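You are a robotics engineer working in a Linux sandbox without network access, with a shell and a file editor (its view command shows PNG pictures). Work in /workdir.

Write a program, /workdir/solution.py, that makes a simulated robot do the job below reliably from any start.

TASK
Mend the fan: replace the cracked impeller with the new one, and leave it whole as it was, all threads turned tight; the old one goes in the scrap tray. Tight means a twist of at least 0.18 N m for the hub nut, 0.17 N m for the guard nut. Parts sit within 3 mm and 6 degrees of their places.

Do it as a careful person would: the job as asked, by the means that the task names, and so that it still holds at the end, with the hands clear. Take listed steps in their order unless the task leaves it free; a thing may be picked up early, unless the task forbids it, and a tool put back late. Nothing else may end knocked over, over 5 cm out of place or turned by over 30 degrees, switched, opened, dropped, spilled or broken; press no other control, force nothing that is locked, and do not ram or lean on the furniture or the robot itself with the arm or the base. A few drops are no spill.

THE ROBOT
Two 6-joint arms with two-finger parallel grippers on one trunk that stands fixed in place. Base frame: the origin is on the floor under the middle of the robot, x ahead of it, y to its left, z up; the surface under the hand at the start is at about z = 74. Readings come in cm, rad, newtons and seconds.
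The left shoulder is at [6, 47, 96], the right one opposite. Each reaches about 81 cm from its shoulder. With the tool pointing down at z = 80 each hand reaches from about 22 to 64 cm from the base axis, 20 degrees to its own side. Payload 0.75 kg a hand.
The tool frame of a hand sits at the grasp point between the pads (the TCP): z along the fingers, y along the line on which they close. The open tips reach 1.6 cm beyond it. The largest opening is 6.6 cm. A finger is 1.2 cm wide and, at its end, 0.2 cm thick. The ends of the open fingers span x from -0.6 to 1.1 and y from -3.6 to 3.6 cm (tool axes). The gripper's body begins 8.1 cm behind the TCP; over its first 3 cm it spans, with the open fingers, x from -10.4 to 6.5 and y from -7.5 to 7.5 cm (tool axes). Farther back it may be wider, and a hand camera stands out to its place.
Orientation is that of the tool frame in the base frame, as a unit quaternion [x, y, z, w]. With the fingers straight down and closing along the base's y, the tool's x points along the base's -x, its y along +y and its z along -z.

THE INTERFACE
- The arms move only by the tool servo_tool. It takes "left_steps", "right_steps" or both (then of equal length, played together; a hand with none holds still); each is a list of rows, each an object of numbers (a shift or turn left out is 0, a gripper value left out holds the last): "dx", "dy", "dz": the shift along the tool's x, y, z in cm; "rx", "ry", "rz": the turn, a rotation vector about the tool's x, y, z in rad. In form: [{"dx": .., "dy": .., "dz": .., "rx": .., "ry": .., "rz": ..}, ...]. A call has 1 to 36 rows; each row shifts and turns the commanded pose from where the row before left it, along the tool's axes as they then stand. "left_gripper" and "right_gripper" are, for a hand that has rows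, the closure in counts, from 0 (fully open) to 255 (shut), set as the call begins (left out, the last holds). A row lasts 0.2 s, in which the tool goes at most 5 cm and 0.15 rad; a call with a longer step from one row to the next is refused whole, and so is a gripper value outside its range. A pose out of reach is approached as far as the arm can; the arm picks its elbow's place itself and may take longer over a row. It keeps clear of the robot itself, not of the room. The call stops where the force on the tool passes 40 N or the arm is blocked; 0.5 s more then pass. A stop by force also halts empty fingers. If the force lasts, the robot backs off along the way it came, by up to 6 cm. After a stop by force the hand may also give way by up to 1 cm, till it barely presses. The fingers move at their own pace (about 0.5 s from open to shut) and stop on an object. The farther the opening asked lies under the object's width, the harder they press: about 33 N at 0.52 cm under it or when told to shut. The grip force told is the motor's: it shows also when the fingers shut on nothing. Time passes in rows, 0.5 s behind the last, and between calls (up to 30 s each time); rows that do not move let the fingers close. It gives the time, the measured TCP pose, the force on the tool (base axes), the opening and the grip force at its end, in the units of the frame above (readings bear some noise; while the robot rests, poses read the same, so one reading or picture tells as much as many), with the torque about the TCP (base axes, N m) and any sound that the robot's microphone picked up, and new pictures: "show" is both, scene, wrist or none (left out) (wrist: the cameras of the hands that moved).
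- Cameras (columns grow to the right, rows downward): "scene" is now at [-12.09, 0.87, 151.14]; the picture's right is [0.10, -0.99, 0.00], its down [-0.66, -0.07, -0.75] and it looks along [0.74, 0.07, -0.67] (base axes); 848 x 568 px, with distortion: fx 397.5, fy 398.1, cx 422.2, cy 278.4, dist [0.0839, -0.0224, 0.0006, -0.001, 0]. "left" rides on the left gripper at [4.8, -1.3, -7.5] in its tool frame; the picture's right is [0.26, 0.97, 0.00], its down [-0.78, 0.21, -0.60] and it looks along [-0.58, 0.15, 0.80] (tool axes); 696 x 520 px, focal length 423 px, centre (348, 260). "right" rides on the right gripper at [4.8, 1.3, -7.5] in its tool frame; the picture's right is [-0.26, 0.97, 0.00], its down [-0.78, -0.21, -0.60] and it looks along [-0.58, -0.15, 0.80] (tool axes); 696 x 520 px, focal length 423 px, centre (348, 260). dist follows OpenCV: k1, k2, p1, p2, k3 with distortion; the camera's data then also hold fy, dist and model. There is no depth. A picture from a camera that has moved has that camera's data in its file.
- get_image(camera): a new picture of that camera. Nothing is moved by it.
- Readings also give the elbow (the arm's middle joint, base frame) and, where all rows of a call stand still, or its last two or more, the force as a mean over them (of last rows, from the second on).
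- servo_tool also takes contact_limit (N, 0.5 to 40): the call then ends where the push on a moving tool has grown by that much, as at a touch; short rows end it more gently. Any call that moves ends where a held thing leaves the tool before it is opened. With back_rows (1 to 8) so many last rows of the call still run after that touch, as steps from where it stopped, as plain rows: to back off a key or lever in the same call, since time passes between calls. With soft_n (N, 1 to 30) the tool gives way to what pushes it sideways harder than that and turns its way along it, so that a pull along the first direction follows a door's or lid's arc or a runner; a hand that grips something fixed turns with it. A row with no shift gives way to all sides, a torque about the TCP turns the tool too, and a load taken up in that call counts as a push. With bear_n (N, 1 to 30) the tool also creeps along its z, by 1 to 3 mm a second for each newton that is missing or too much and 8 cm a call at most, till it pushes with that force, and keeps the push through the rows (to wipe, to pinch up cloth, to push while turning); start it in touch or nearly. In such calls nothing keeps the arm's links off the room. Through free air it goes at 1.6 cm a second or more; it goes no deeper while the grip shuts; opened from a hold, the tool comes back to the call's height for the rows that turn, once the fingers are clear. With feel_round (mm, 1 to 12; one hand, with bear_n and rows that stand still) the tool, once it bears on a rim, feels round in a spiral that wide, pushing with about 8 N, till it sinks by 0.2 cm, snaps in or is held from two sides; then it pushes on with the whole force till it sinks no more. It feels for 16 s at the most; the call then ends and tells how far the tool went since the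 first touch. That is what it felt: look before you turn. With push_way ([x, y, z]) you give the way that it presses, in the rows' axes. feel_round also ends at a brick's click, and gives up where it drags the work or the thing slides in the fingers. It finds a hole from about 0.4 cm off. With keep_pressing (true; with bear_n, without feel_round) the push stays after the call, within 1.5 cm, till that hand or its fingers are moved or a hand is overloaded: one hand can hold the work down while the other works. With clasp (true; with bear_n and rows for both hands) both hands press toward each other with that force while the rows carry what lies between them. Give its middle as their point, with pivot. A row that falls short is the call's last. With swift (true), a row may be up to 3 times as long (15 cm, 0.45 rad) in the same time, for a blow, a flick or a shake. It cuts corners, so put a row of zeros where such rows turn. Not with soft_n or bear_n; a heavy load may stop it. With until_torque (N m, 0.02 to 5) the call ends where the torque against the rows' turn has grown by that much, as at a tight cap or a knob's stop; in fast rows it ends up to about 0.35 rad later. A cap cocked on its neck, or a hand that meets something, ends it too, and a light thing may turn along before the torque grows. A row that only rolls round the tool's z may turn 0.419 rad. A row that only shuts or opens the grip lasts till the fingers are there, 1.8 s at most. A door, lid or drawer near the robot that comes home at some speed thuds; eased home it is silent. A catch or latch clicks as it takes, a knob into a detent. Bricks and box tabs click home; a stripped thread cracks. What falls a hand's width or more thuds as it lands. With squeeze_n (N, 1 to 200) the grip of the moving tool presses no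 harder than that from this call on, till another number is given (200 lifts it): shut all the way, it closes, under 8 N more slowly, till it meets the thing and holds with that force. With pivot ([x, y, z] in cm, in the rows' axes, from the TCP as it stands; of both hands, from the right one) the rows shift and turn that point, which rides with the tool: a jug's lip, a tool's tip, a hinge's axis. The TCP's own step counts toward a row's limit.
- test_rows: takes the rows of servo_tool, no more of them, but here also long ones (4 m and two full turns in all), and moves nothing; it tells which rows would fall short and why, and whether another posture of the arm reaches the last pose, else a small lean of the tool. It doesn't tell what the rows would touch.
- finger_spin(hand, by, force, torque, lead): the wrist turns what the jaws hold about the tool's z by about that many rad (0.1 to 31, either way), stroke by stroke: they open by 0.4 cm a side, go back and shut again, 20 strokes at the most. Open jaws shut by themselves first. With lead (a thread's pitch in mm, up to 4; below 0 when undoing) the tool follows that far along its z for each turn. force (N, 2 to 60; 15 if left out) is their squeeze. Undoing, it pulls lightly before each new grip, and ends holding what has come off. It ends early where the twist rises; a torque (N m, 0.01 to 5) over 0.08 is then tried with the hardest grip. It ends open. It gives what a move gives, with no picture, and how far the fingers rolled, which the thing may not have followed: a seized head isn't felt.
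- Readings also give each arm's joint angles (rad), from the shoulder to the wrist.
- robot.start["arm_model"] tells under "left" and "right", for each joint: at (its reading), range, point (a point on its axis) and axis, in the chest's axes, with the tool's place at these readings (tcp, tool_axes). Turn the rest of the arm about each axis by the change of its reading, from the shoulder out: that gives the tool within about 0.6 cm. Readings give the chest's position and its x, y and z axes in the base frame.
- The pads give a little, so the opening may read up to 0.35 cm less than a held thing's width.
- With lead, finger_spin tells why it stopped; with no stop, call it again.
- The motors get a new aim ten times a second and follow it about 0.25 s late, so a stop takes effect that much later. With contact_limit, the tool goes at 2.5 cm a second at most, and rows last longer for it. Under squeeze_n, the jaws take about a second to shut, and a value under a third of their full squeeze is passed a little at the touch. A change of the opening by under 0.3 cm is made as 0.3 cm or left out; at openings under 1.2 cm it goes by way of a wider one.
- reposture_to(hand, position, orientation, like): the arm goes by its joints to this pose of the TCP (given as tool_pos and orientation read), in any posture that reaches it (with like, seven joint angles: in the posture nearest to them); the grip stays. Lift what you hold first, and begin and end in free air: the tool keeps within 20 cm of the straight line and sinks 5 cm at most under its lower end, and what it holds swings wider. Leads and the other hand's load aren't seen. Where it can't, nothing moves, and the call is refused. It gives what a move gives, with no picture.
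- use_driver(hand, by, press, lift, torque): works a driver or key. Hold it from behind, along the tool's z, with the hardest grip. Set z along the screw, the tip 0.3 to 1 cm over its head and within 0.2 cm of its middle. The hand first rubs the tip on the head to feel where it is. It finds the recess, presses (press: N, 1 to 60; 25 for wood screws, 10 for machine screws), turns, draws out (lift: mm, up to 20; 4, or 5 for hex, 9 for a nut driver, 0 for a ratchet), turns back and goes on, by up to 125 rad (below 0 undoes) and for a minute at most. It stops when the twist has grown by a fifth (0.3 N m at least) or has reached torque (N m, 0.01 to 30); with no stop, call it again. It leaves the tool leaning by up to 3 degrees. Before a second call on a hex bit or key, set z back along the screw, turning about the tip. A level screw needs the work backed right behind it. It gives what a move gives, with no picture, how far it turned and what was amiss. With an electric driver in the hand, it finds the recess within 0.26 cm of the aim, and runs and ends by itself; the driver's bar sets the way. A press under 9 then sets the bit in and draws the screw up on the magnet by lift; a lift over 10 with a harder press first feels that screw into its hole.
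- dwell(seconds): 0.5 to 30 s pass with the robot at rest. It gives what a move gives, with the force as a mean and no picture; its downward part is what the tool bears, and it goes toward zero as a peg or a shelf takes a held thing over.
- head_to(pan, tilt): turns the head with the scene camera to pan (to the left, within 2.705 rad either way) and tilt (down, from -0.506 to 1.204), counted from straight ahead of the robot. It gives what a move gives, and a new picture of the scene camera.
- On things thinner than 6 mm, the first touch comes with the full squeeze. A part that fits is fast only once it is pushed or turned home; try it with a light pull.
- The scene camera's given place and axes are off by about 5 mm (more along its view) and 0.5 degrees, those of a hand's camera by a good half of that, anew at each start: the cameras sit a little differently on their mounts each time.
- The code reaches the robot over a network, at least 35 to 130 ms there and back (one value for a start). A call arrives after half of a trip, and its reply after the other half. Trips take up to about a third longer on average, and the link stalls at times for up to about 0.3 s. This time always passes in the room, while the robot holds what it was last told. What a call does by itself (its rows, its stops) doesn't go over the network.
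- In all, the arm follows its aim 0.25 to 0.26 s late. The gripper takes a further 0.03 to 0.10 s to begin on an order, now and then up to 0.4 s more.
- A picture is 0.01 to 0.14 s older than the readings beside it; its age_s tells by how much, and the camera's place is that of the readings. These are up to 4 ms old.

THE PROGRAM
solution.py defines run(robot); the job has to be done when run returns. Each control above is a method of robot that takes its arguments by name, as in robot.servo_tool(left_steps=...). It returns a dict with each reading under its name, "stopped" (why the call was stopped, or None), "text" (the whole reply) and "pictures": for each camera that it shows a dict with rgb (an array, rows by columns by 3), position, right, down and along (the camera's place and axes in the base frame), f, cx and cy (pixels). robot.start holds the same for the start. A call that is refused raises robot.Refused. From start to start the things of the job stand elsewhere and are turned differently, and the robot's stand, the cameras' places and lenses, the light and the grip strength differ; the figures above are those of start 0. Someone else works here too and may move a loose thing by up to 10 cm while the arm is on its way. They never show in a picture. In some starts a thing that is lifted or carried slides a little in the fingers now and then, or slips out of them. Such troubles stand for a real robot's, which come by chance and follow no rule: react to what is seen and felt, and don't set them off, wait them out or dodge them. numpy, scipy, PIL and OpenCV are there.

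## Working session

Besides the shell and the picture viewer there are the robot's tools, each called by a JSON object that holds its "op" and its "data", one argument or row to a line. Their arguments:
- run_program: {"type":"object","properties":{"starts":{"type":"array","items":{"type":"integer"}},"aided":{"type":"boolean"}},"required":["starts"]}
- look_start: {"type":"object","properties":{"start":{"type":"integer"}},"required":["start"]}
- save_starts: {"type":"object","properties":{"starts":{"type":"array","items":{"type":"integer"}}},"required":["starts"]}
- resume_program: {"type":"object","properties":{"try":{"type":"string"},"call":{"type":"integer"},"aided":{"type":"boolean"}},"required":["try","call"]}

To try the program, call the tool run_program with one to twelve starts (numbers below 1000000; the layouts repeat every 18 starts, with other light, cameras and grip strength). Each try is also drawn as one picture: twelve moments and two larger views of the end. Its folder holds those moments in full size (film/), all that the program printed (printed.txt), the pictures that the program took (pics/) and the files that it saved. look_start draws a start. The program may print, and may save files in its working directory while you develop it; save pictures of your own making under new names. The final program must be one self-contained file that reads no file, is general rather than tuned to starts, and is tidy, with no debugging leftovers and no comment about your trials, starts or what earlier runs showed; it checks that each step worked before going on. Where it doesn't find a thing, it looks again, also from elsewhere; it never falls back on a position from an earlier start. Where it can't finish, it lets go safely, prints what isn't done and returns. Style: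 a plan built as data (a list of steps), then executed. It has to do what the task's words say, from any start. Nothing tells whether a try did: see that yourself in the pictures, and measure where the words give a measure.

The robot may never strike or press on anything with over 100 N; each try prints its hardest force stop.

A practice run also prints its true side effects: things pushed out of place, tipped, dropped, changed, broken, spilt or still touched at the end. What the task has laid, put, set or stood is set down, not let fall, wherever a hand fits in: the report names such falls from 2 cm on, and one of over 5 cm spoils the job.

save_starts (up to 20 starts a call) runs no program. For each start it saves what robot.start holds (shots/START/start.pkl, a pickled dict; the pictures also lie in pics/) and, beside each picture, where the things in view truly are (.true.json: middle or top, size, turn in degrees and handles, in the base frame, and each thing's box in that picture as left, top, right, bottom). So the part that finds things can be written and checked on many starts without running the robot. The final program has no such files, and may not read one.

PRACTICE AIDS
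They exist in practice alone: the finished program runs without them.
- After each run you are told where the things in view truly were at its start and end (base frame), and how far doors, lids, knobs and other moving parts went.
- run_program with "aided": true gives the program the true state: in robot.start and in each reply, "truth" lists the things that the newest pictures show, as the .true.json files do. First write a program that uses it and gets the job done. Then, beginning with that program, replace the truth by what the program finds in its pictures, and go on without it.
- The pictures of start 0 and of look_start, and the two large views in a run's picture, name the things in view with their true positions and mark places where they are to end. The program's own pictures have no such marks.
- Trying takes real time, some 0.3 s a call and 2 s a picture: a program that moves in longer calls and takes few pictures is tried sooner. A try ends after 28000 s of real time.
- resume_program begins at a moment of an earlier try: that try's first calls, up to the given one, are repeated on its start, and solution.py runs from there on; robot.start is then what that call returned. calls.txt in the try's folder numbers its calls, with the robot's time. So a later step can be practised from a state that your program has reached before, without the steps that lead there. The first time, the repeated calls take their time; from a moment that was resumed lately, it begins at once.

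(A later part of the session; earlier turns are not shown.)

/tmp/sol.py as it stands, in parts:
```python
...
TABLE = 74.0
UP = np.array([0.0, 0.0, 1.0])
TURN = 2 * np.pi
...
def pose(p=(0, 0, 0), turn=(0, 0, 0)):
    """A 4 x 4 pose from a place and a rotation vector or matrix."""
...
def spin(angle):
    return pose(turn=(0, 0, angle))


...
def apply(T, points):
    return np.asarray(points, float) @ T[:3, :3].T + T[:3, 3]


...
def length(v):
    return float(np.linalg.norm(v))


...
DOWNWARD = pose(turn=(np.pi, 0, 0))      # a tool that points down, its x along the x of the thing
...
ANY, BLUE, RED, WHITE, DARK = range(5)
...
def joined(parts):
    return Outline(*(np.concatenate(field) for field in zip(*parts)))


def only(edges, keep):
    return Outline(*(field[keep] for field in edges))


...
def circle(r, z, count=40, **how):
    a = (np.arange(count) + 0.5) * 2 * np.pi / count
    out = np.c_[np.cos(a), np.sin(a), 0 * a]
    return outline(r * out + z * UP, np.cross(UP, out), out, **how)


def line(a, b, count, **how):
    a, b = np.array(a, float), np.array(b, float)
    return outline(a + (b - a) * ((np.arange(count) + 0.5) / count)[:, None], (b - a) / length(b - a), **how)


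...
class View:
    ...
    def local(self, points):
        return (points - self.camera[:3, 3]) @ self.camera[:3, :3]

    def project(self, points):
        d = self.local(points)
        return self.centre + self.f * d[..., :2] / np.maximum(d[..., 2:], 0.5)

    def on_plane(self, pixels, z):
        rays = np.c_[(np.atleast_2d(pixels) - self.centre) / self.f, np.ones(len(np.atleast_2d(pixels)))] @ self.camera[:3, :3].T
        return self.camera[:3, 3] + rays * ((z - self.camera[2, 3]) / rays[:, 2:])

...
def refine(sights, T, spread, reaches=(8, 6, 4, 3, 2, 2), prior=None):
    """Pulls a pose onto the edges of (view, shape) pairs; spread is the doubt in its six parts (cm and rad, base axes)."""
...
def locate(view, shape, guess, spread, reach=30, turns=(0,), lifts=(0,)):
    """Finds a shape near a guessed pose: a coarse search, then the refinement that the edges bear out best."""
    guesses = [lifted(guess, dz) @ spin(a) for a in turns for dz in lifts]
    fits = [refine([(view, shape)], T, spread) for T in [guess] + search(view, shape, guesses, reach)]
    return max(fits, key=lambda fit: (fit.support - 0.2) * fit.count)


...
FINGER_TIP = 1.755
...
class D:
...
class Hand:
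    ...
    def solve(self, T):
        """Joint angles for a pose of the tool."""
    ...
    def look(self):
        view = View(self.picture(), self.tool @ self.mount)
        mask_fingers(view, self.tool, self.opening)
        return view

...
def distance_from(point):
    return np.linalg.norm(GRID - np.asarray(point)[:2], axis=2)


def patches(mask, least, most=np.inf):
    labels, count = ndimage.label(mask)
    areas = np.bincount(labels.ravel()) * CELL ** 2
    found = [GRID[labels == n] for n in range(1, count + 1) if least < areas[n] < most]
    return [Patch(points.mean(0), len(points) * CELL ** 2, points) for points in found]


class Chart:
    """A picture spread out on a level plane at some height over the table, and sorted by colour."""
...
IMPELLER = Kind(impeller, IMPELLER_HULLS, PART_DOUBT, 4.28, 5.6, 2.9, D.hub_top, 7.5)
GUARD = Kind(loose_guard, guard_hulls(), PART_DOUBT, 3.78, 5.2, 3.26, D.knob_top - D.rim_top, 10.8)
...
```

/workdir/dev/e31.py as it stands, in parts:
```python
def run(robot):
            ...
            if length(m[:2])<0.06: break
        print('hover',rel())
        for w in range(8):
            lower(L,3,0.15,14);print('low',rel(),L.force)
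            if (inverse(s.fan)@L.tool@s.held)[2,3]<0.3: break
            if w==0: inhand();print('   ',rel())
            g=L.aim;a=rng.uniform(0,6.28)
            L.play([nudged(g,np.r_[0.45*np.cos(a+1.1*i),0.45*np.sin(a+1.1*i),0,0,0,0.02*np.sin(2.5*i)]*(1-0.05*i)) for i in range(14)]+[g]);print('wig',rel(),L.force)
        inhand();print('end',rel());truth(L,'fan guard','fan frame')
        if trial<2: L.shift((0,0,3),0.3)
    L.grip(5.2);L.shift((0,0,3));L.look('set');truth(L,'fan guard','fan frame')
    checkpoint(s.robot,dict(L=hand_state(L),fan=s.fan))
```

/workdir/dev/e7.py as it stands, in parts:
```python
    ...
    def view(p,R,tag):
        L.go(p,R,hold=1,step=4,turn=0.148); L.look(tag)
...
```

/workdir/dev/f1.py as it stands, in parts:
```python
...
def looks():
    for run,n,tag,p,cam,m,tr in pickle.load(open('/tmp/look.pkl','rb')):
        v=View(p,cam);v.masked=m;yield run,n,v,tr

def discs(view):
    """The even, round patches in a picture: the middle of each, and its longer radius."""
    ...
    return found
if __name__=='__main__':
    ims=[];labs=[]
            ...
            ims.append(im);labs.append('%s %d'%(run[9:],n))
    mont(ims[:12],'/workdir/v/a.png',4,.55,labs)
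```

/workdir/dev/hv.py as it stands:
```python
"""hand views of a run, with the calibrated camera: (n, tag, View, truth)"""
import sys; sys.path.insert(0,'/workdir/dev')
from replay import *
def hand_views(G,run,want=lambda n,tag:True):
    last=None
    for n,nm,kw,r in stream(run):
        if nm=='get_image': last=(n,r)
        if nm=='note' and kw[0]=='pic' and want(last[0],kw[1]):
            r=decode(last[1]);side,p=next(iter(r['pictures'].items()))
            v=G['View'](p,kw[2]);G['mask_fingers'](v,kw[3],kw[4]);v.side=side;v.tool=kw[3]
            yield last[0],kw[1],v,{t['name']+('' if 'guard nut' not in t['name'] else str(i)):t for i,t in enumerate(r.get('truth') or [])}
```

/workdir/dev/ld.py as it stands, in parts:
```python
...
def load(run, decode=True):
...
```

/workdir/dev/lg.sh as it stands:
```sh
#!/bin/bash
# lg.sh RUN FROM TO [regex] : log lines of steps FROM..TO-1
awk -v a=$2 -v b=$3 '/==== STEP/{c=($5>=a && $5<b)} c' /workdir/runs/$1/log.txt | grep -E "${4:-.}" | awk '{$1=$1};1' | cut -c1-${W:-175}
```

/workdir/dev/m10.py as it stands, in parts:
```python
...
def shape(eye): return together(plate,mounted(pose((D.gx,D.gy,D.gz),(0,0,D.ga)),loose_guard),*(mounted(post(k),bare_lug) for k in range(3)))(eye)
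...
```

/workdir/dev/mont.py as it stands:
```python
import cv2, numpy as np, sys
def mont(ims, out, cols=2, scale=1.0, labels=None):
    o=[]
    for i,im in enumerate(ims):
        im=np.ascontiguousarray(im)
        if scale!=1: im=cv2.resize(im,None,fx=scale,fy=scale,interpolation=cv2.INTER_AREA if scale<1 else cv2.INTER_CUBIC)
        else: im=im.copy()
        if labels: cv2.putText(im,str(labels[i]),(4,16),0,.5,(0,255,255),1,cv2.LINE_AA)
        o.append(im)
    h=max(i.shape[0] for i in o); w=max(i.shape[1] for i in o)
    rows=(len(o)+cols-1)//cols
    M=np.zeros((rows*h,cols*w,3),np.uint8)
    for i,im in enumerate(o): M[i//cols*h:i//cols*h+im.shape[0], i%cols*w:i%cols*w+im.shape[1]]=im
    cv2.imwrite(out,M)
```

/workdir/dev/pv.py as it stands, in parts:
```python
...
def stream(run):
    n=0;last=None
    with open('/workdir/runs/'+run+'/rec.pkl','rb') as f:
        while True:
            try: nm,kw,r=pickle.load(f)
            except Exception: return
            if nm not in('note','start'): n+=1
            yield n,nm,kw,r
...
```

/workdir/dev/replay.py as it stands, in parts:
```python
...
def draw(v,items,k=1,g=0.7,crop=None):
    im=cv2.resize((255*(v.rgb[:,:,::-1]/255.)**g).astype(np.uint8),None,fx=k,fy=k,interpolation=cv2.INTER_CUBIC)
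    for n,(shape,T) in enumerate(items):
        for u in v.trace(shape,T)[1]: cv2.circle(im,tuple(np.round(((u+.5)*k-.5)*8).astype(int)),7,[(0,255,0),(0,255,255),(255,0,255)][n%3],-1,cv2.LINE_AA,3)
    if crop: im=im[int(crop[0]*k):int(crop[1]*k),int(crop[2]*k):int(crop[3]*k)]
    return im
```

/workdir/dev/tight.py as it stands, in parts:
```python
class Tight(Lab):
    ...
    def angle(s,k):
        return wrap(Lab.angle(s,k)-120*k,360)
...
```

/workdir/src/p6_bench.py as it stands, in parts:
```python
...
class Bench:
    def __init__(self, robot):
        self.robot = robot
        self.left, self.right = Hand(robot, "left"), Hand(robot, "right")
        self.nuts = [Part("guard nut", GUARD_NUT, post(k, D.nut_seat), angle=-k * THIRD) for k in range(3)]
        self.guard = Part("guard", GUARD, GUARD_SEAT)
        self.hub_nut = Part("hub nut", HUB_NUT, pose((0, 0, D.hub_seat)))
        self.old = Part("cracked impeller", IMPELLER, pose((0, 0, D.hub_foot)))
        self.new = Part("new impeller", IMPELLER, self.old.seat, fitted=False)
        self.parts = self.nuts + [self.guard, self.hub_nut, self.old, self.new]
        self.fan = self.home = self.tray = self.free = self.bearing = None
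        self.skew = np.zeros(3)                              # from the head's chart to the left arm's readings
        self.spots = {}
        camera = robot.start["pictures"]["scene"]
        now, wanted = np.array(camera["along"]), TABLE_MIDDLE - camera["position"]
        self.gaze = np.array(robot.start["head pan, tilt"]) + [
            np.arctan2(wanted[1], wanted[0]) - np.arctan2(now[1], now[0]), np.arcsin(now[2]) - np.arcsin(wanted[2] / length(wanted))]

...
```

```bash
cd /workdir && cat > dev/f2.py <<'E'
from f1 import *
def rank(view, edges, poses):
    """How well an outline runs along the picture's edges and wires, at each of many poses."""
    slope = cv2.Sobel(view.tone, -1, 1, 0) / 8 + 1j * cv2.Sobel(view.tone, -1, 0, 1) / 8
    grain, energy = (ndimage.gaussian_filter(x.mean(2), 2.0) for x in (slope ** 2, np.abs(slope) ** 2))
    grain = -grain / (energy + 0.02) * (view.masked == 0)
    scores = []
    for some in np.array_split(poses, len(poses) // 500 + 1):
        pixels, ahead = (view.project(points @ some[:, :3, :3].transpose(0, 2, 1) + some[:, None, :3, 3])
                         for points in (edges.points, edges.points + 0.01 * edges.tangents))
        x, y = np.moveaxis(np.clip(np.round(pixels).astype(int), 0, np.array(grain.shape[::-1]) - 1), -1, 0)
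        scores.append((grain[y, x] * np.exp(-2j * np.angle((ahead - pixels) @ (1, 1j)))).real @ edges.weight)
    return np.concatenate(scores)

def tumbled(view, shape, pixel, distance, top, rng):
    """Fits a shape, tilted in any way, of which the middle of the top shows at a pixel."""
    ray = view.on_plane(pixel, TABLE)[0] - view.camera[:3, 3]
    ray /= length(ray)
    edges = shape(200 * UP)
    def poses(x):
        T = np.tile(np.eye(4), (len(x), 1, 1))
        T[:, :3, :3] = (Rotation.from_rotvec(x[:, :3] * (1, 1, 0)) * Rotation.from_rotvec(x[:, :3] * UP)).as_matrix()
        T[:, :3, 3] = view.camera[:3, 3] + distance * x[:, 3:4] * ray + x[:, 4:] - top * T[:, :3, 2]
        return T
    x = rng.uniform(-1, 1, (12000, 7)) * (1.2, 1.2, np.pi, 0.13, 0.1, 0.1, 0.1) + (0, 0, 0, 1, 0, 0, 0)
    for spread in (1, 0.6, 0.3):
        best = x[np.argsort(-rank(view, edges, poses(x)))[:20]]
        x = np.r_[best, best.repeat(100, 0) + spread * rng.normal(size=(2000, 7)) * (0.07, 0.07, 0.2, 0.02, 0.07, 0.07, 0.07)]
    return max((refine([(view, shape)], T, (1,1,1,.1,.1,.1)) for T in poses(best[:5])), key=lambda fit: fit.support)
if __name__=='__main__':
    rng=np.random.default_rng(0);ims=[];labs=[]
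    for run,n,v,tr in looks():
        if n<300: continue
        for kind,nm in ((GUARD,'fan guard'),(IMPELLER,'new impeller')):
            for m,r in discs(v):
                d=1.95*v.f/r;p=v.on_plane(m,TABLE)[0]-v.camera[:3,3];c=v.camera[:3,3]+p*d/v.local(v.camera[:3,3]+p)[2]
                d=length(c-v.camera[:3,3])
                if not -4<c[2]-TABLE<22: continue
                t=time.time();fit=tumbled(v,kind.shape,m,d,kind.top,rng);t=time.time()-t
                T=tr.get(nm);h=apply(fit.pose,[0,0,kind.top-.6])
                e=length(h-T['handles'][0]) if T else 99
                if e<5 or fit.support>.4:
                    print(run[9:],n,nm[:7],'sup %.2f n%d tilt %.0f (%s) err %.1f depth %.2f t%.1f'%(fit.support,fit.count,np.degrees(np.arccos(fit.pose[2,2])),T and T['tilt'],e,length(apply(fit.pose,[0,0,kind.top])-v.camera[:3,3])/d,t))
                    if run[-2:]=='23': ims.append(draw(v,[(kind.shape,fit.pose)]));labs.append(n)
    mont(ims,'/workdir/v/a.png',3,.7,labs)
E
cd dev; time python3 f2.py
```

```text
20 607 new imp sup 0.67 n191 tilt 4 (0) err 2.0 depth 0.75 t0.6
20 607 new imp sup 0.87 n187 tilt 4 (0) err 1.9 depth 1.09 t0.7
20 607 new imp sup 0.44 n187 tilt 40 (0) err 3.1 depth 1.07 t0.7
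20 607 new imp sup 0.41 n160 tilt 33 (0) err 6.9 depth 0.85 t0.6
20 615 fan gua sup 0.94 n534 tilt 4 (0) err 2.3 depth 0.92 t1.5
20 615 new imp sup 0.51 n267 tilt 14 (0) err 29.2 depth 0.91 t0.7
20 617 new imp sup 0.75 n162 tilt 5 (0) err 2.6 depth 1.19 t0.7
20 617 new imp sup 0.40 n156 tilt 65 (0) err 6.2 depth 1.03 t0.7
20 619 fan gua sup 0.92 n335 tilt 4 (0) err 2.3 depth 1.13 t1.4
20 619 new imp sup 0.55 n183 tilt 13 (0) err 29.5 depth 1.12 t0.7
20 619 new imp sup 0.65 n250 tilt 4 (0) err 2.9 depth 0.72 t0.7
20 619 new imp sup 0.84 n246 tilt 3 (0) err 2.1 depth 1.10 t0.8
20 623 fan gua sup 0.96 n344 tilt 4 (0) err 2.4 depth 0.88 t1.4
20 623 new imp sup 0.59 n172 tilt 23 (0) err 29.8 depth 0.89 t0.7
20 635 new imp sup 0.87 n200 tilt 4 (0) err 1.8 depth 1.08 t0.6
20 643 fan gua sup 0.93 n534 tilt 4 (0) err 2.3 depth 0.92 t1.3
20 643 new imp sup 0.50 n267 tilt 14 (0) err 29.2 depth 0.91 t0.7
23 416 new imp sup 0.57 n204 tilt 2 (0) err 33.4 depth 0.84 t0.6
23 422 fan gua sup 0.81 n165 tilt 48 (50) err 1.6 depth 1.08 t1.2
23 422 new imp sup 0.97 n269 tilt 2 (0) err 1.4 depth 1.00 t0.7
23 422 new imp sup 0.43 n192 tilt 84 (0) err 20.3 depth 1.10 t0.6
23 424 fan gua sup 0.93 n341 tilt 48 (50) err 1.4 depth 1.05 t1.3
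23 424 new imp sup 0.55 n181 tilt 63 (0) err 20.2 depth 1.02 t0.7
23 426 fan gua sup 0.78 n385 tilt 48 (50) err 0.7 depth 1.04 t1.6
23 426 new imp sup 0.48 n202 tilt 8 (0) err 35.2 depth 1.01 t0.7
23 426 new imp sup 0.49 n208 tilt 48 (0) err 21.2 depth 1.06 t0.7
23 428 new imp sup 0.54 n240 tilt 11 (0) err 34.2 depth 0.79 t0.7
23 432 fan gua sup 0.92 n501 tilt 48 (50) err 1.1 depth 0.93 t1.6
23 432 new imp sup 0.49 n269 tilt 47 (0) err 22.7 depth 1.04 t0.7
23 439 new imp sup 0.43 n207 tilt 43 (0) err 12.6 depth 1.15 t0.7
23 444 new imp sup 0.57 n200 tilt 2 (0) err 33.4 depth 0.84 t0.7
23 450 fan gua sup 0.81 n165 tilt 48 (50) err 1.5 depth 1.04 t1.4
23 450 new imp sup 0.96 n269 tilt 2 (0) err 1.4 depth 0.99 t0.8
23 450 new imp sup 0.43 n198 tilt 84 (0) err 20.4 depth 1.10 t0.9
23 452 fan gua sup 0.93 n336 tilt 48 (50) err 1.5 depth 1.05 t1.6
23 452 new imp sup 0.55 n179 tilt 63 (0) err 20.1 depth 1.02 t0.8
26 622 new imp sup 0.66 n204 tilt 3 (0) err 1.7 depth 0.74 t0.7
26 622 new imp sup 0.79 n197 tilt 7 (0) err 1.3 depth 1.05 t0.7
26 628 fan gua sup 0.92 n344 tilt 3 (0) err 1.1 depth 1.11 t1.6
26 628 new imp sup 0.46 n202 tilt 22 (0) err 24.5 depth 1.10 t0.7
26 630 fan gua sup 0.91 n488 tilt 4 (0) err 1.4 depth 1.07 t1.6
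26 630 new imp sup 0.43 n267 tilt 22 (0) err 24.0 depth 1.09 t0.7
26 632 fan gua sup 0.89 n431 tilt 4 (0) err 1.8 depth 1.05 t1.6
26 632 new imp sup 0.45 n225 tilt 14 (0) err 25.5 depth 1.06 t0.8
26 632 new imp sup 0.60 n176 tilt 4 (0) err 1.5 depth 0.71 t0.8
26 632 new imp sup 0.80 n174 tilt 3 (0) err 1.3 depth 1.20 t0.7
26 638 fan gua sup 0.95 n534 tilt 3 (0) err 1.6 depth 0.96 t1.8
26 638 new imp sup 0.45 n267 tilt 21 (0) err 24.1 depth 0.99 t0.8
26 645 fan gua sup 0.75 n457 tilt 3 (0) err 1.9 depth 0.93 t1.5
26 645 new imp sup 0.51 n252 tilt 6 (0) err 35.8 depth 1.11 t0.7
26 650 new imp sup 0.65 n207 tilt 4 (0) err 1.5 depth 0.73 t0.7
26 650 new imp sup 0.85 n202 tilt 4 (0) err 1.4 depth 1.03 t0.8
26 656 fan gua sup 0.90 n339 tilt 3 (0) err 1.1 depth 1.11 t1.7
26 656 new imp sup 0.42 n200 tilt 23 (0) err 24.4 depth 1.07 t0.8
26 658 fan gua sup 0.92 n484 tilt 3 (0) err 1.5 depth 1.07 t1.7
26 658 new imp sup 0.45 n267 tilt 20 (0) err 23.8 depth 1.10 t0.7
29 639 fan gua sup 0.89 n511 tilt 3 (0) err 1.9 depth 1.08 t1.6
29 639 new imp sup 0.57 n266 tilt 8 (0) err 23.8 depth 1.07 t0.7
29 639 new imp sup 0.67 n202 tilt 2 (0) err 1.4 depth 0.71 t0.6
29 639 new imp sup 0.62 n202 tilt 4 (0) err 0.9 depth 1.08 t0.7
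29 639 new imp sup 0.38 n190 tilt 33 (0) err 4.6 depth 1.09 t0.7
29 647 fan gua sup 0.96 n325 tilt 2 (0) err 2.2 depth 1.06 t1.6
29 647 new imp sup 0.55 n182 tilt 4 (0) err 22.7 depth 1.08 t0.7
29 649 fan gua sup 0.95 n528 tilt 3 (0) err 1.7 depth 0.93 t1.8
29 649 new imp sup 0.52 n266 tilt 14 (0) err 23.4 depth 0.92 t0.8
29 649 new imp sup 0.89 n117 tilt 3 (0) err 1.9 depth 1.23 t0.8
29 653 fan gua sup 0.92 n328 tilt 3 (0) err 1.4 depth 1.18 t1.7
29 653 new imp sup 0.50 n170 tilt 12 (0) err 23.3 depth 1.16 t0.8
29 655 fan gua sup 0.95 n507 tilt 2 (0) err 1.5 depth 1.00 t1.8
29 655 new imp sup 0.49 n260 tilt 7 (0) err 23.1 depth 1.03 t0.8
29 662 fan gua sup 0.83 n523 tilt 2 (0) err 0.8 depth 0.93 t1.8
29 662 new imp sup 0.57 n258 tilt 10 (0) err 32.9 depth 1.09 t0.8
29 662 new imp sup 0.48 n224 tilt 46 (0) err 22.6 depth 1.07 t0.8
29 667 fan gua sup 0.87 n504 tilt 3 (0) err 1.9 depth 1.08 t1.9
29 667 new imp sup 0.58 n266 tilt 9 (0) err 23.7 depth 1.07 t0.9
29 667 new imp sup 0.63 n201 tilt 4 (0) err 0.9 depth 0.69 t0.9
29 667 new imp sup 0.83 n198 tilt 3 (0) err 1.3 depth 1.05 t0.8
32 381 fan gua sup 0.72 n331 tilt 2 (0) err 0.7 depth 0.99 t1.8
32 381 new imp sup 0.49 n182 tilt 15 (0) err 32.4 depth 0.99 t0.8
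32 387 new imp sup 0.95 n155 tilt 1 (0) err 0.9 depth 1.13 t0.7
32 389 new imp sup 0.95 n241 tilt 1 (0) err 0.8 depth 1.05 t0.8
32 393 fan gua sup 0.71 n324 tilt 1 (0) err 0.5 depth 1.09 t1.6
32 393 fan gua sup 0.32 n306 tilt 1 (0) err 2.5 depth 1.06 t1.6
32 393 new imp sup 0.47 n206 tilt 16 (0) err 32.1 depth 1.10 t0.8
32 397 new imp sup 0.95 n238 tilt 1 (0) err 1.0 depth 1.07 t0.7
32 409 fan gua sup 0.73 n332 tilt 2 (0) err 0.8 depth 0.99 t1.7
32 417 new imp sup 0.94 n242 tilt 1 (0) err 0.8 depth 1.04 t0.8
31 589 new imp sup 0.41 n147 tilt 7 (0) err 35.1 depth 1.01 t0.7
31 1069 fan gua sup 0.80 n338 tilt 1 (0) err 0.6 depth 0.96 t1.6
31 1069 new imp sup 0.42 n207 tilt 11 (0) err 3.1 depth 1.03 t0.7
31 1120 fan gua sup 0.80 n343 tilt 1 (0) err 0.6 depth 0.93 t1.6
31 1120 fan gua sup 0.81 n339 tilt 1 (0) err 0.6 depth 1.01 t1.6
31 1120 new imp sup 0.45 n202 tilt 10 (0) err 3.1 depth 0.99 t0.7
31 1120 new imp sup 0.45 n200 tilt 12 (0) err 2.9 depth 1.09 t0.7
31 1203 fan gua sup 0.79 n336 tilt 1 (0) err 0.6 depth 0.94 t1.6
31 1203 new imp sup 0.47 n201 tilt 12 (0) err 2.9 depth 1.02 t0.7
31 1267 fan gua sup 0.80 n338 tilt 2 (1) err 0.6 depth 0.98 t1.6
31 1267 new imp sup 0.45 n201 tilt 13 (0) err 2.8 depth 1.06 t0.7
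real	5m36.589s
user	5m11.065s
sys	0m25.085s
```

```bash
cd /workdir && cat > dev/f3.py <<'E'
from f1 import *
def stack(drums, kind):
    """The silhouette, from any side, of cylinders (radius, bottom, top) on one axis."""
    def shape(eye):
        parts = []
        for own, (r, bottom, top) in enumerate(drums):
            rims = [(circle(r, z, 40, kind=kind), sense) for z, sense in ((bottom, -1), (top, 1))]
            edges = [only(rim._replace(outward=rim.outward + sense * UP), (rim.outward @ eye > r) != (sense * (eye - rim.points)[:, 2] > 0))
                     for rim, sense in rims]
            for side in (-1, 1):
                out = spin(np.arctan2(eye[1], eye[0]) + side * np.arccos(min(1, r / length(eye[:2]))))[:3, 0]
                edges.append(line(r * out + bottom * UP, r * out + top * UP, 4, outward=out, kind=kind))
            edges = joined(edges)
            rays = edges.points[:, None] + np.linspace(-3, 3, 61)[:, None] * (edges.points - eye)[:, None] / length(eye)
            r, bottom, top = drums[1 - own]
            inside = (np.linalg.norm(rays[..., :2], axis=2) < r + 0.03) & (rays[..., 2] > bottom - 0.03) & (rays[..., 2] < top + 0.03)
            parts.append(only(edges, ~inside.any(1)))
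        return joined(parts)
    return shape
whole={'guard':stack(((D.nut_r,D.nut_head,D.nut_top),(D.nut_neck-.02,0,D.nut_head)),BLUE),'hub':stack(((D.hub_nut_r,D.hub_nut_head,D.hub_nut_top),(D.hub_nut_neck,0,D.hub_nut_head)),RED)}
def spot_nuts(view, colour, radius):
    chart = Chart(view, 1.2)
    found=[]
    for patch in patches(getattr(chart, colour), 1.5 * radius ** 2, 9 * radius ** 2):
        around = chart.seen & (np.abs(distance_from(patch.middle) - 2.4 * radius) < 0.5)
        found.append((patch.middle, patch.area/radius**2, (around & chart.wood).sum() / max(around.sum(),1)))
    return found
def attitudes(place, radius, top):
    lying = [pose(place + radius * UP) @ spin(a) @ pose(turn=(0, np.pi / 2, 0)) @ pose((0, 0, -0.6 * top)) for a in np.arange(12) * TURN / 12]
    return [pose(place), pose(place + top * UP) @ DOWNWARD] + lying
if __name__=='__main__':
    ims=[];labs=[];tot=0
    for run,n,v,tr in looks():
        if n<300 or run[-2:] not in('29','32','20'): continue
        for nm,col,rad in (('guard','blue',D.nut_r),('hub','red',D.hub_nut_r)):
            T=[t for k,t in tr.items() if nm+' nut' in k]
            for m,a,w in spot_nuts(v,col,rad):
                t=min(T,key=lambda t:length(m-t['centre'][:2]),default=None);e=length(m-t['centre'][:2]) if t else 99
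                if e>4 or w<.4: print(run[9:],n,nm,'err %.1f area %.1f wood %.2f'%(e,a,w),m,t and t['centre'][2]);continue
                fits=[locate(v,whole[nm],P,(.5,.5,.5,.001,.001,.2),9,lifts=(-1,0,1)) for P in attitudes(np.r_[m,TABLE],rad,2.13)]
                b=max(fits[2:],key=lambda f:f.support);tot+=1
                if t['tilt']>5 or tot%4==0:
                    print(run[9:],n,nm,'tilt',t['tilt'],'e %.1f up %.2f down %.2f lying %.2f'%(e,fits[0].support,fits[1].support,b.support),'axis %.0f'%np.degrees(np.arctan2(b.pose[1,2],b.pose[0,2])),t['yaw'],'z %.1f'%(b.pose[2,3]-TABLE))
                if t['tilt']>5:
                    u=v.project(np.r_[m,TABLE+1.2]);c=np.clip([u[1]-45,u[1]+45,u[0]-45,u[0]+45],0,999)
                    ims.append(draw(v,[(whole[nm],b.pose)],3,crop=c));labs.append(n)
    mont(ims,'/workdir/v/a.png',5,1,labs)
E
cd dev; time python3 f3.py
```

```text
20 607 guard err 45.1 area 1.6 wood 0.00 [ 78.16 -11.86] 75.1
20 615 guard tilt 0 e 3.0 up 1.00 down 0.89 lying 0.71 axis -76 23.0 z -0.5
20 617 guard err 39.3 area 1.6 wood 0.00 [82.71 -0.15] 75.1
20 617 guard err 37.2 area 1.9 wood 0.00 [89.03 13.64] 75.1
20 619 hub err 70.4 area 6.1 wood 0.85 [28.12 -9.38] 75.1
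20 621 guard tilt 0 e 1.7 up 1.00 down 1.00 lying 0.70 axis -29 32.0 z 0.0
20 626 guard err 36.1 area 1.5 wood 0.00 [80.47  2.19] 75.1
20 630 guard tilt 0 e 2.6 up 1.00 down 0.70 lying 1.00 axis 55 32.0 z -0.1
20 635 guard err 45.4 area 1.7 wood 0.00 [ 78.02 -12.34] 75.1
20 643 guard tilt 0 e 3.0 up 1.00 down 0.87 lying 0.71 axis 80 23.0 z -0.2
29 639 guard err 74.2 area 1.6 wood 0.00 [ 75.92 -29.82] 75.1
29 639 guard err 59.9 area 1.6 wood 0.00 [ 79.37 -13.8 ] 75.1
29 645 hub tilt 57 e 1.1 up 0.54 down 0.56 lying 0.81 axis 82 11.0 z 0.6Traceback (most recent call last):
  File "/workdir/dev/f3.py", line 46, in <module>
    ims.append(draw(v,[(whole[nm],b.pose)],3,crop=c));labs.append(n)
               ~~~~^^^^^^^^^^^^^^^^^^^^^^^^^^^^^^^^^
  File "/workdir/dev/replay.py", line 45, in draw
    if crop: im=im[int(crop[0]*k):int(crop[1]*k),int(crop[2]*k):int(crop[3]*k)]
       ^^^^
ValueError: The truth value of an array with more than one element is ambiguous. Use a.any() or a.all()

real	0m29.475s
user	0m30.652s
sys	0m0.570s
```

View /workdir/v/a.png

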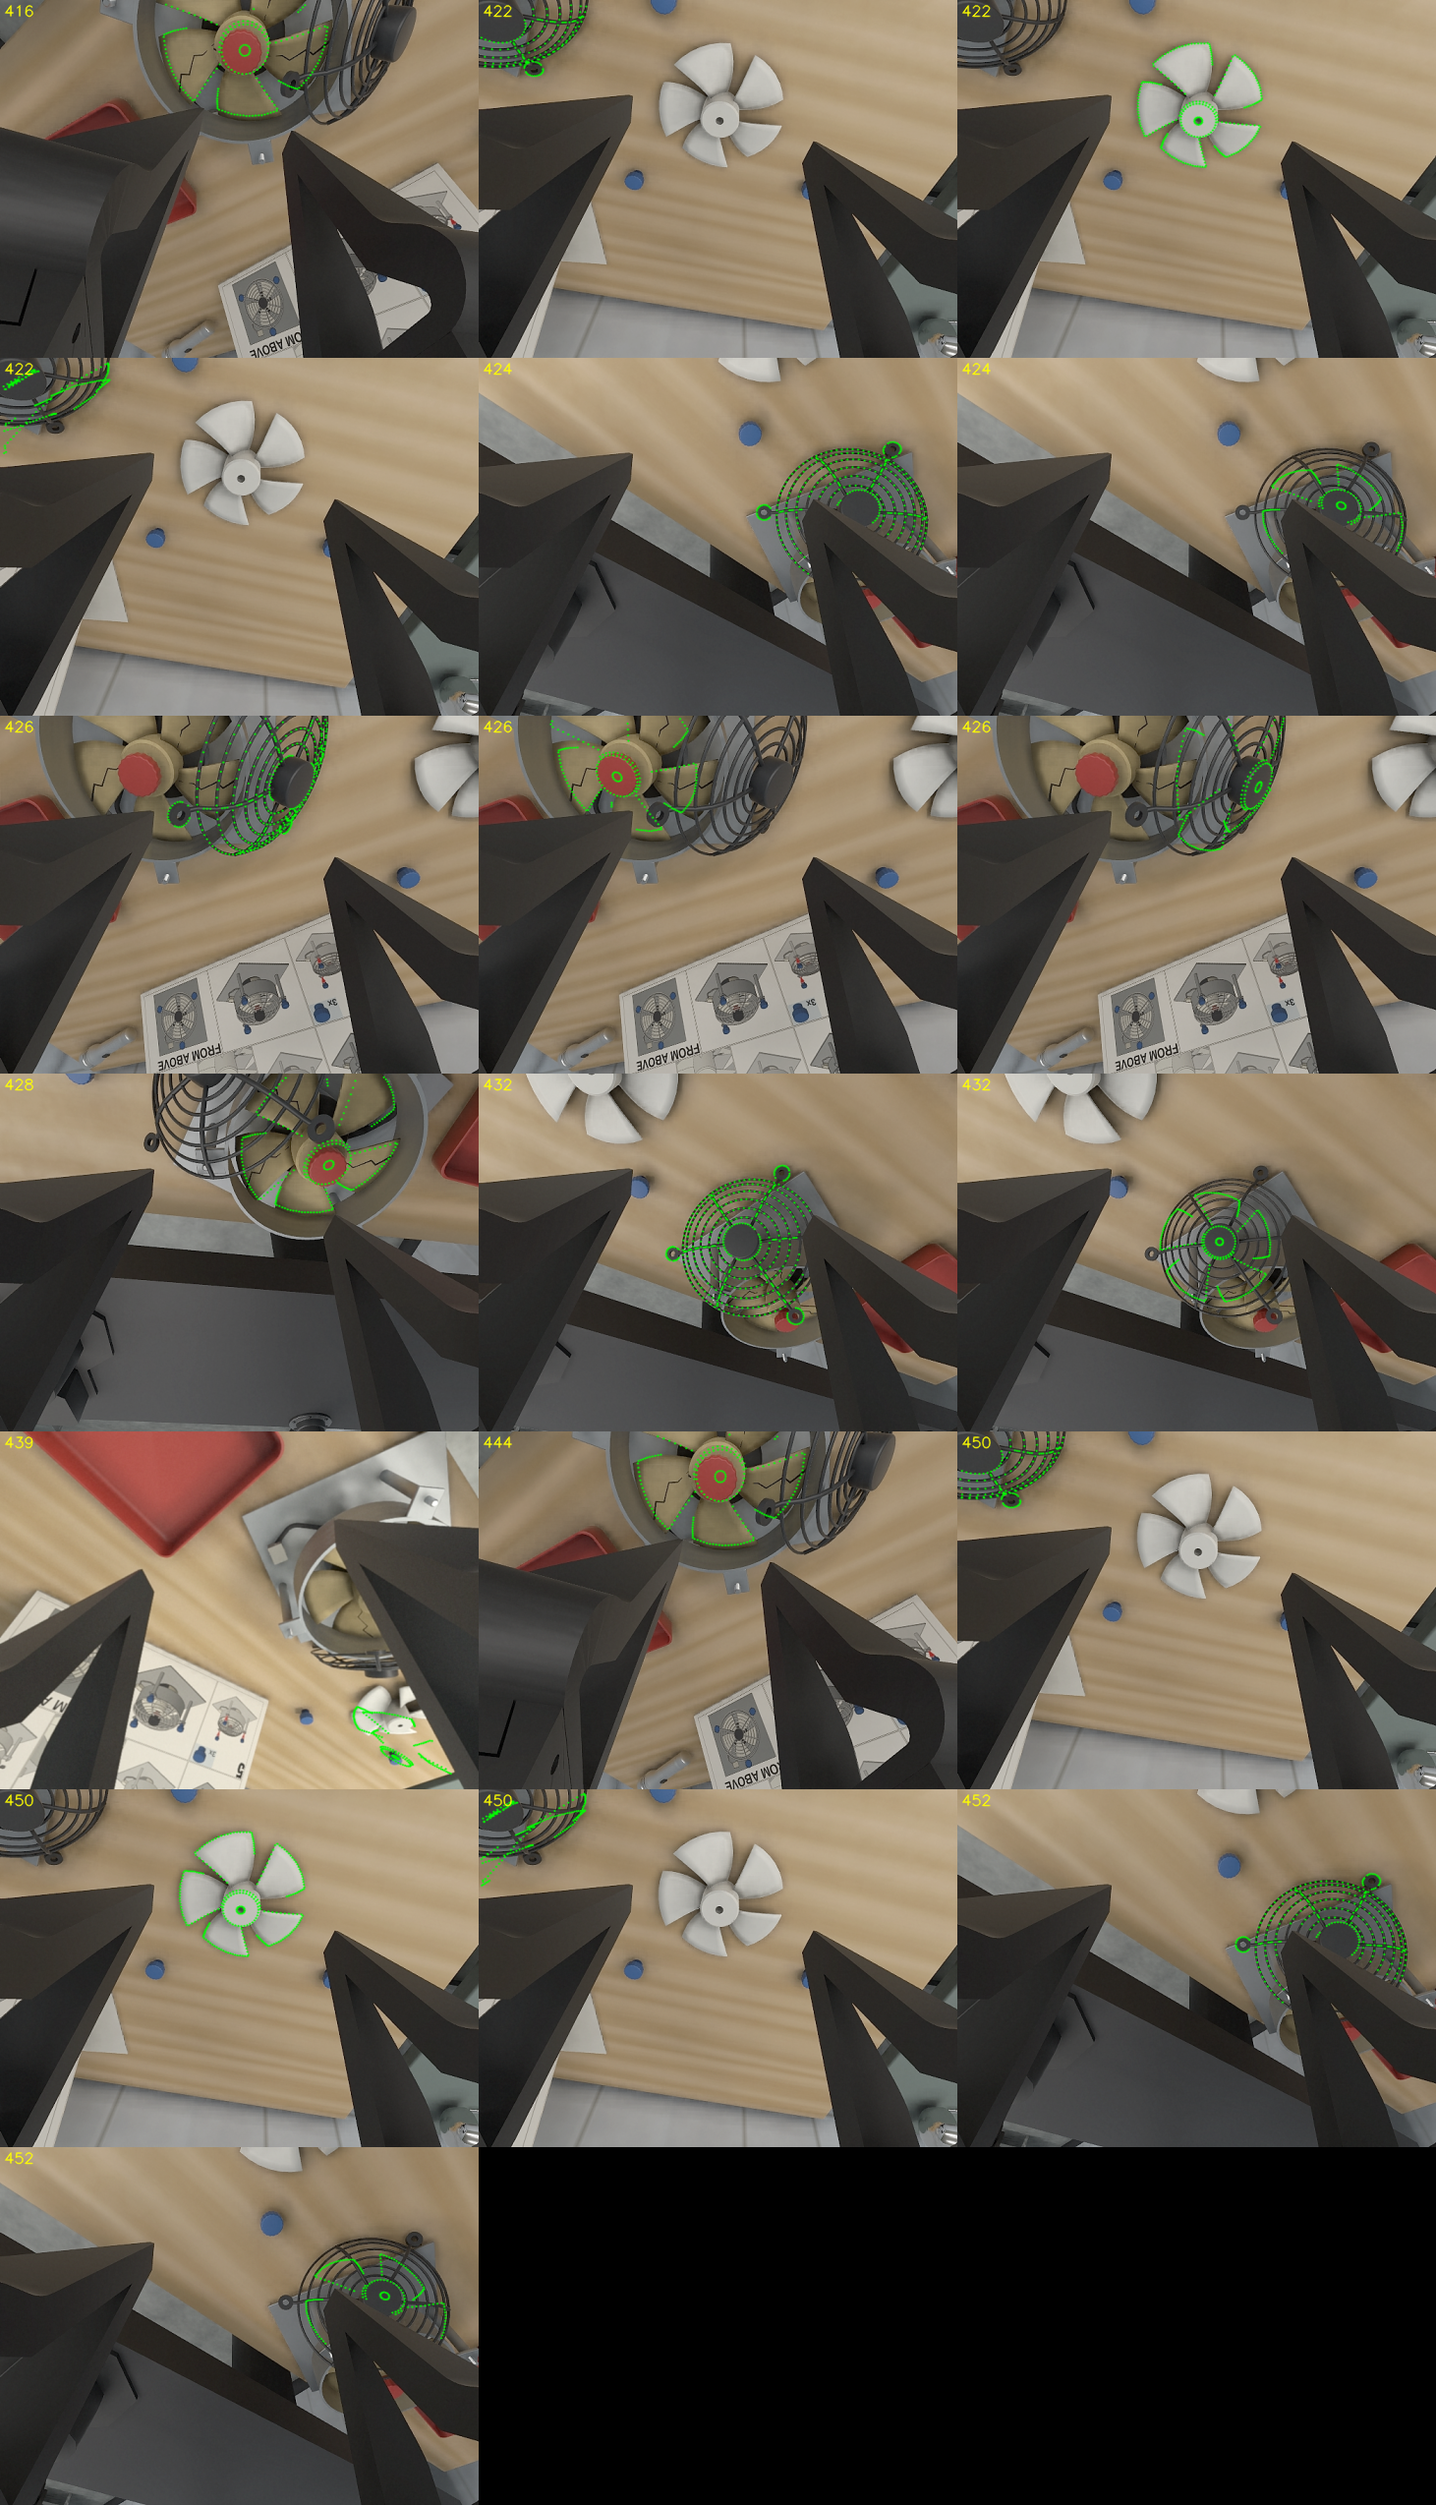

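```bash
cd /workdir/dev && sed -i 's/crop=c))/crop=list(c)))/; s/if e>4 or w<.4: print(.*continue/if e>4 or w<.4: continue/; s/tot%4==0/tot%400==0/' f3.py && python3 f3.py
```

```text
29 645 hub tilt 57 e 1.1 up 0.54 down 0.56 lying 0.81 axis 82 11.0 z 0.6
29 655 hub tilt 57 e 0.3 up 0.47 down 0.48 lying 0.57 axis 85 11.0 z 0.5
29 673 hub tilt 57 e 1.1 up 0.54 down 0.54 lying 0.82 axis 83 11.0 z 0.6
32 387 guard tilt 68 e 1.0 up 0.71 down 0.73 lying 0.94 axis 66 13.0 z -0.0
32 397 guard tilt 68 e 1.2 up 0.52 down 0.59 lying 0.82 axis 73 13.0 z -0.6
32 415 guard tilt 68 e 1.0 up 0.67 down 0.71 lying 0.92 axis 67 13.0 z 0.1
```

View /workdir/v/a.png

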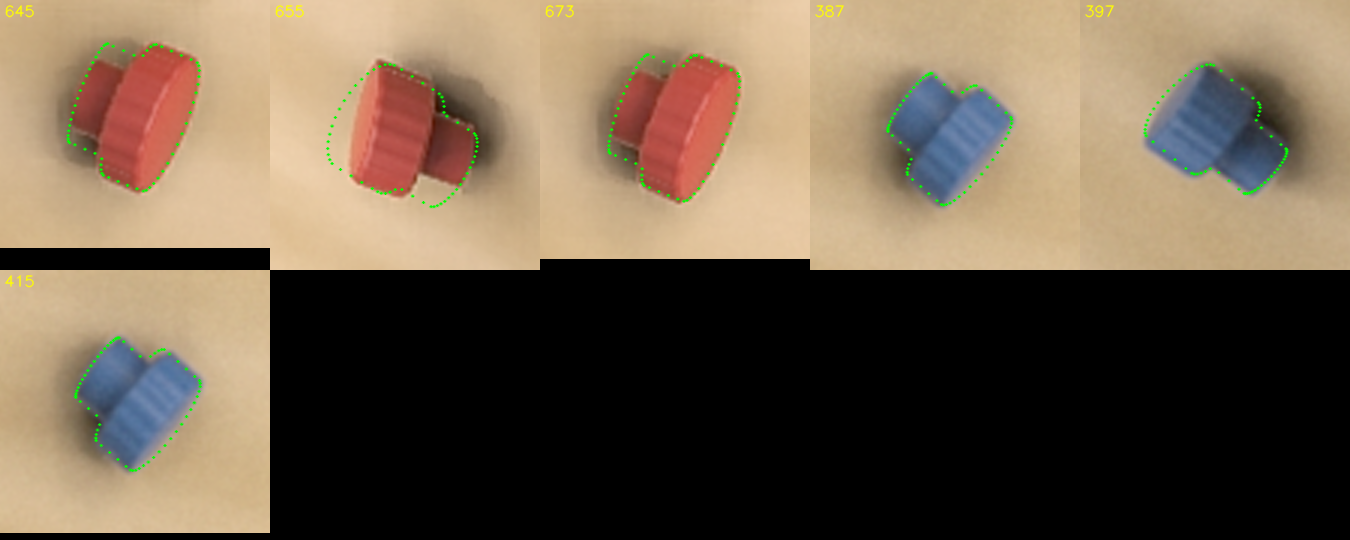

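```bash
cd /workdir
W=170 dev/lg.sh 053_start27 13 14 | cut -d' ' -f2- | grep -v "settle\|centre" | head -24; echo;  W=170 dev/lg.sh 053_start26 13 14 | cut -d' ' -f2- | grep -v "settle\|centre" | sed -n 12,40p; grep -h "sight_tray" -A1 runs/053*/log.txt | grep -v sight_tray | grep "=" | wc -l
```

```text
#478 ==== STEP 13 put the cracked impeller in the scrap tray
#478 scrap_impeller
#479 travel L [ 28. 52. 103.75]@-167 93.59 None = p [ 27.58 51.97 103.71] F [ 0.2 -0.2 -1.2] w 4.02
#479 seek . scrap tray
#480 = (.,[ 41.75 -22.25 74. ]@60)
#481 travel R [ 41.31 -22.87 87.58]@55 93.59 6.60 = p [ 41.71 -22.75 88.07] F [1. 1.4 0.7] w 6.59
#482 sight_tray .
#482 = [ 42. -22. 74.]@60
#483 travel R [34.35 9.78 91.68]@83 93.59 5.60 = p [34.45 9.42 91.84] F [-2.1 -4.2 -0.4] w 5.59
#484 sight_fan R 90 turns=(-0.10,-0.05,0,0.05,0.10) lifts=(-1,0,1) = sup 0.82 n253 [35.03 10.74 73.59]@31 tilt 1.7 true [34.7, 10.6] y32.0 t0
#484 pick R cracked impeller lean=0.45 height=7.20 step=0.80
#487 sight R cracked impeller = sup 0.94 n188 [34.64 10.98 79.69]@52 true [34.7, 10.7, 81.8] y-58.0 t0 off [-2.18 -0.24 6.29]
#490 sight R cracked impeller = sup 0.92 n185 [34.68 11.01 79.71]@52 true [34.7, 10.7, 81.8] y-58.0 t0 off [-2.03 0.03 6.14]
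#493 sight R cracked impeller = sup 0.92 n175 [34.57 11.02 79.64]@52 true [34.7, 10.7, 81.8] y-58.0 t0 off [-1.27 -0.05 4.34]
#494 lift R cracked impeller 7.20 0.80 15
#503 pull R 7.20 0.80 15 [-0.03 0.01 1. ] = False p [34.32 10.09 89.49] F [ 0.7 -0.6 -2.6] w 4.24
#504 sight_load R = sup 0.92 n150 held [-1.12 -0.02 4.41]@34 tilt 0.7 w 4.24
#504 = True
#504 fetch R cracked impeller
#506 travel R [ 41.49 -22.24 85.23]@36 93.59 None = p [ 41.34 -21.51 93.38] F [ 2.2 1.9 -0.7] w 4.24
#507 sight_load R = sup 0.81 n150 held [-1.12 -0.02 4.41]@34 tilt 0.4 w 4.24
#507 sight_tray .
#507 !! sight_tray Trouble("the scrap tray doesn't show where it should be")
#507 !! scrap_impeller Trouble("the scrap tray doesn't show where it should be")

#498 sight R cracked impeller = sup 0.90 n205 [34.85 12.22 80.45]@-25 true [35.0, 11.8, 81.8] y-133.0 t0 off [-2.97 0.07 6.17]
#500 sight R cracked impeller = sup 0.89 n194 [34.86 12.2 80.43]@-25 true [35.0, 11.8, 81.8] y-133.0 t0 off [-2.47 0.17 6.18]
#503 sight R cracked impeller = sup 0.89 n176 [34.93 12.09 80.39]@-25 true [35.0, 11.8, 81.8] y-133.0 t0 off [-1.64 0.08 4.22]
#506 sight R cracked impeller = sup 0.89 n172 [34.94 12.11 80.37]@-25 true [35.0, 11.8, 81.8] y-133.0 t0 off [-1.63 -0.2 4.3 ]
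#509 sight R cracked impeller = sup 0.89 n172 [34.94 12.13 80.4 ]@-25 true [35.0, 11.8, 81.8] y-133.0 t0 off [-1.49 0.06 4.26]
#510 lift R cracked impeller 7.20 0.80 15
#519 pull R 7.20 0.80 15 [ 0.01 -0.04 1. ] = False p [34.76 10.85 90.27] F [ 0. 1.1 -2.3] w 4.22
#520 sight_load R = sup 0.89 n151 held [-1.17 0.06 4.42]@109 tilt 6.8 w 4.22
#520 = True
#520 fetch R cracked impeller
#521 travel R [ 37.19 -16.95 85.65]@63 93.50 None = p [ 37.42 -16.74 86.57] F [-0.5 1.3 0.5] w 4.22
#522 sight_load R = sup 0.91 n150 held [-1.18 0.06 4.42]@109 tilt 3.5 w 4.22
#522 sight_tray .
#522 = [ 34.5 -16. 74. ]@64
#524 poise R [ 34.22 -16.59 83.67]@65 0.30 = miss [-0.01 -0.09 -0.01] lag [-0.14 -0.22 -0.43]
#532 lower R 7.50 0.30 6 = True p [ 34.43 -16.3 81.73] F [ 0.9 -2.2 6.9] w 4.22
#533 sight_load R = sup 0.94 n151 held [-1.25 -0.01 4.35]@109 tilt 1.5 w 4.22
#533 !! scrap_impeller Trouble("the cracked impeller doesn't get down into the tray")
#533 back_off 1
#535 ==== STEP 13 put the cracked impeller in the scrap tray
#535 scrap_impeller
#535 fetch R cracked impeller
#536 travel R [ 34.24 -16.63 85.62]@70 93.50 None = p [ 34.04 -16.4 85.73] F [ 1.2 -0.7 -0.6] w 4.22
#537 sight_load R = sup 0.90 n152 held [-1.22 -0.02 4.37]@110 tilt 0.5 w 4.22
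#537 sight_tray .
#537 = [ 36.5 -17. 74. ]@172
#538 poise R [ 36.37 -17.66 83.63]@81 0.30 = miss [-0.1 -0.08 -0.03] lag [-0.19 -0.26 -0.45]
#554 lower R 7.50 0.30 6 = True p [ 36.51 -17.37 79.2 ] F [-0.8 -1.5 8. ] w 4.22
#555 sight_load R = sup 0.94 n151 held [-1.21 -0.02 4.37]@110 tilt 0.5 w 4.22
21
```

```bash
cd /workdir && python3 - <<'E'
import sys,numpy as np; sys.path.insert(0,'dev')
from pv import stream
for n,nm,kw,r in stream('053_start27'):
    if nm=='servo_tool' and n in(483,493,503,505,506,508,509):
        rows=kw.get('right_steps') or kw.get('left_steps');print(n,len(rows),r['time_s'],r['right_tool_pos'],r['right_joint angles'],'rz %.2f'%sum(x['rz'] for x in rows),r['stopped'],repr(r['text'][:160]))
    if n>510: break
E
```

```text
483 13 705.2 [34.45, 9.42, 91.84] [1.045, 0.831, 0.0, 0.794, 0.199, 1.162, 2.683] rz -0.45 None 'time_s: 705.2\nleft_tool_pos: [27.64, 51.92, 103.85]\nleft_orientation: [-0.118, 0.993, -0.013, -0.004]\nleft_wrist_force: [0.7, 0.3, 0.0]\nleft_torque: [0.0, -0.02'
503 3 737.5 [34.32, 10.09, 89.49] [1.068, 0.846, 0.0, 0.846, 0.154, 1.066, 2.695] rz 0.00 None 'time_s: 737.5\nleft_tool_pos: [27.71, 51.88, 104.07]\nleft_orientation: [-0.117, 0.993, -0.012, 0.0]\nleft_wrist_force: [-0.6, -0.6, 0.3]\nleft_torque: [0.03, -0.02'
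505 36 745.4 [39.84, -14.67, 93.28] [0.763, 0.202, 0.0, 1.798, 0.002, 0.75, -1.791] rz -4.28 None 'time_s: 745.4\nleft_tool_pos: [27.71, 51.87, 104.09]\nleft_orientation: [-0.116, 0.993, -0.012, 0.0]\nleft_wrist_force: [0.1, 0.3, -0.5]\nleft_torque: [0.0, -0.03, '
506 13 748.0 [41.34, -21.51, 93.38] [0.637, 0.103, 0.0, 1.932, -0.042, 0.71, -3.06] rz -1.22 None 'time_s: 748.0\nleft_tool_pos: [27.71, 51.87, 104.09]\nleft_orientation: [-0.116, 0.993, -0.012, 0.0]\nleft_wrist_force: [0.4, 0.1, -0.6]\nleft_torque: [-0.03, 0.0, '
508 1 749.5 [41.25, -21.58, 93.34] [0.637, 0.101, 0.0, 1.936, -0.042, 0.71, -3.06] rz 0.00 None 'time_s: 749.5\nleft_tool_pos: [27.71, 51.87, 104.09]\nleft_orientation: [-0.114, 0.993, -0.012, -0.001]\nleft_wrist_force: [-0.3, -0.1, 0.8]\nleft_mean force: [0.16'
509 14 753.1 [41.48, -21.47, 94.16] [0.73, 0.122, 0.0, 1.883, -0.326, 0.812, -2.36] rz 0.41 None 'time_s: 753.1\nleft_tool_pos: [27.71, 51.87, 104.09]\nleft_orientation: [-0.114, 0.993, -0.012, -0.001]\nleft_wrist_force: [0.6, -0.4, -0.1]\nleft_torque: [-0.01, 0'
```

```bash
cd /workdir && cat > dev/f4.py <<'E'
from f1 import *
class R: start=pickle.load(open('/workdir/shots/0/start.pkl','rb'))
h=Hand(R,'left')
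for z in (75.5,92):
  print('tips z',z,' (q4,q5) for the fingers pointing: outward, 45, sideways, 135, inward')
  for lean in (0,0.4,0.73):
    for r in (32,42,52):
        s=''
        for a in np.radians((0,45,90,135,180)):
            T=pose((6+r,47,z))@spin(a)@DOWNWARD@pose(turn=(0,lean,0))@pose((0,0,-FINGER_TIP))
            try: q=h.solve(T);s+='  %5.2f %5.2f'%(q[3],q[4])
            except OutOfReach: s+='       -     '
            if lean==0: break
        print(lean,r,s)
E
cd dev; python3 f4.py
```

```text
tips z 75.5  (q4,q5) for the fingers pointing: outward, 45, sideways, 135, inward
0 32   -0.00  0.58
0 42   -0.00  0.78
0 52   -0.00  1.05
0.4 32   -3.13  0.05  -1.06  0.39  -0.59  0.75  -0.27  1.01   0.00  1.11
0.4 42   -0.00  0.16  -0.74  0.49  -0.50  0.91  -0.26  1.24   0.00  1.37
0.4 52   -0.00  0.38  -0.52  0.67  -0.44  1.15  -0.25  1.60   0.00  1.90
0.73 32   -3.14  0.70  -1.67  0.68  -0.80  1.01  -0.36  1.36   0.00  1.51
0.73 42   -3.14  0.43  -1.49  0.64  -0.77  1.14  -0.38  1.63   0.00  1.86
0.73 52   -3.14  0.19  -1.23  0.65  -0.72  1.33       -            -     
tips z 92  (q4,q5) for the fingers pointing: outward, 45, sideways, 135, inward
0 32   -0.00  1.14
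0 42   -0.00  1.24
0 52   -0.00  1.46
0.4 32   -0.00  0.67  -0.44  0.89  -0.41  1.23  -0.23  1.48   0.00  1.57
0.4 42   -0.00  0.69  -0.41  0.92  -0.41  1.31  -0.24  1.63   0.00  1.77
0.4 52   -0.00  0.82  -0.37  1.05  -0.40  1.50  -0.28  2.07       -     
0.73 32   -0.00  0.21  -0.95  0.88  -0.67  1.39  -0.36  1.75   0.00  1.90
0.73 42   -0.00  0.19  -0.94  0.83  -0.69  1.45  -0.41  1.95   0.00  2.21
0.73 52   -0.00  0.28  -0.85  0.87  -0.70  1.60       -            -     
```

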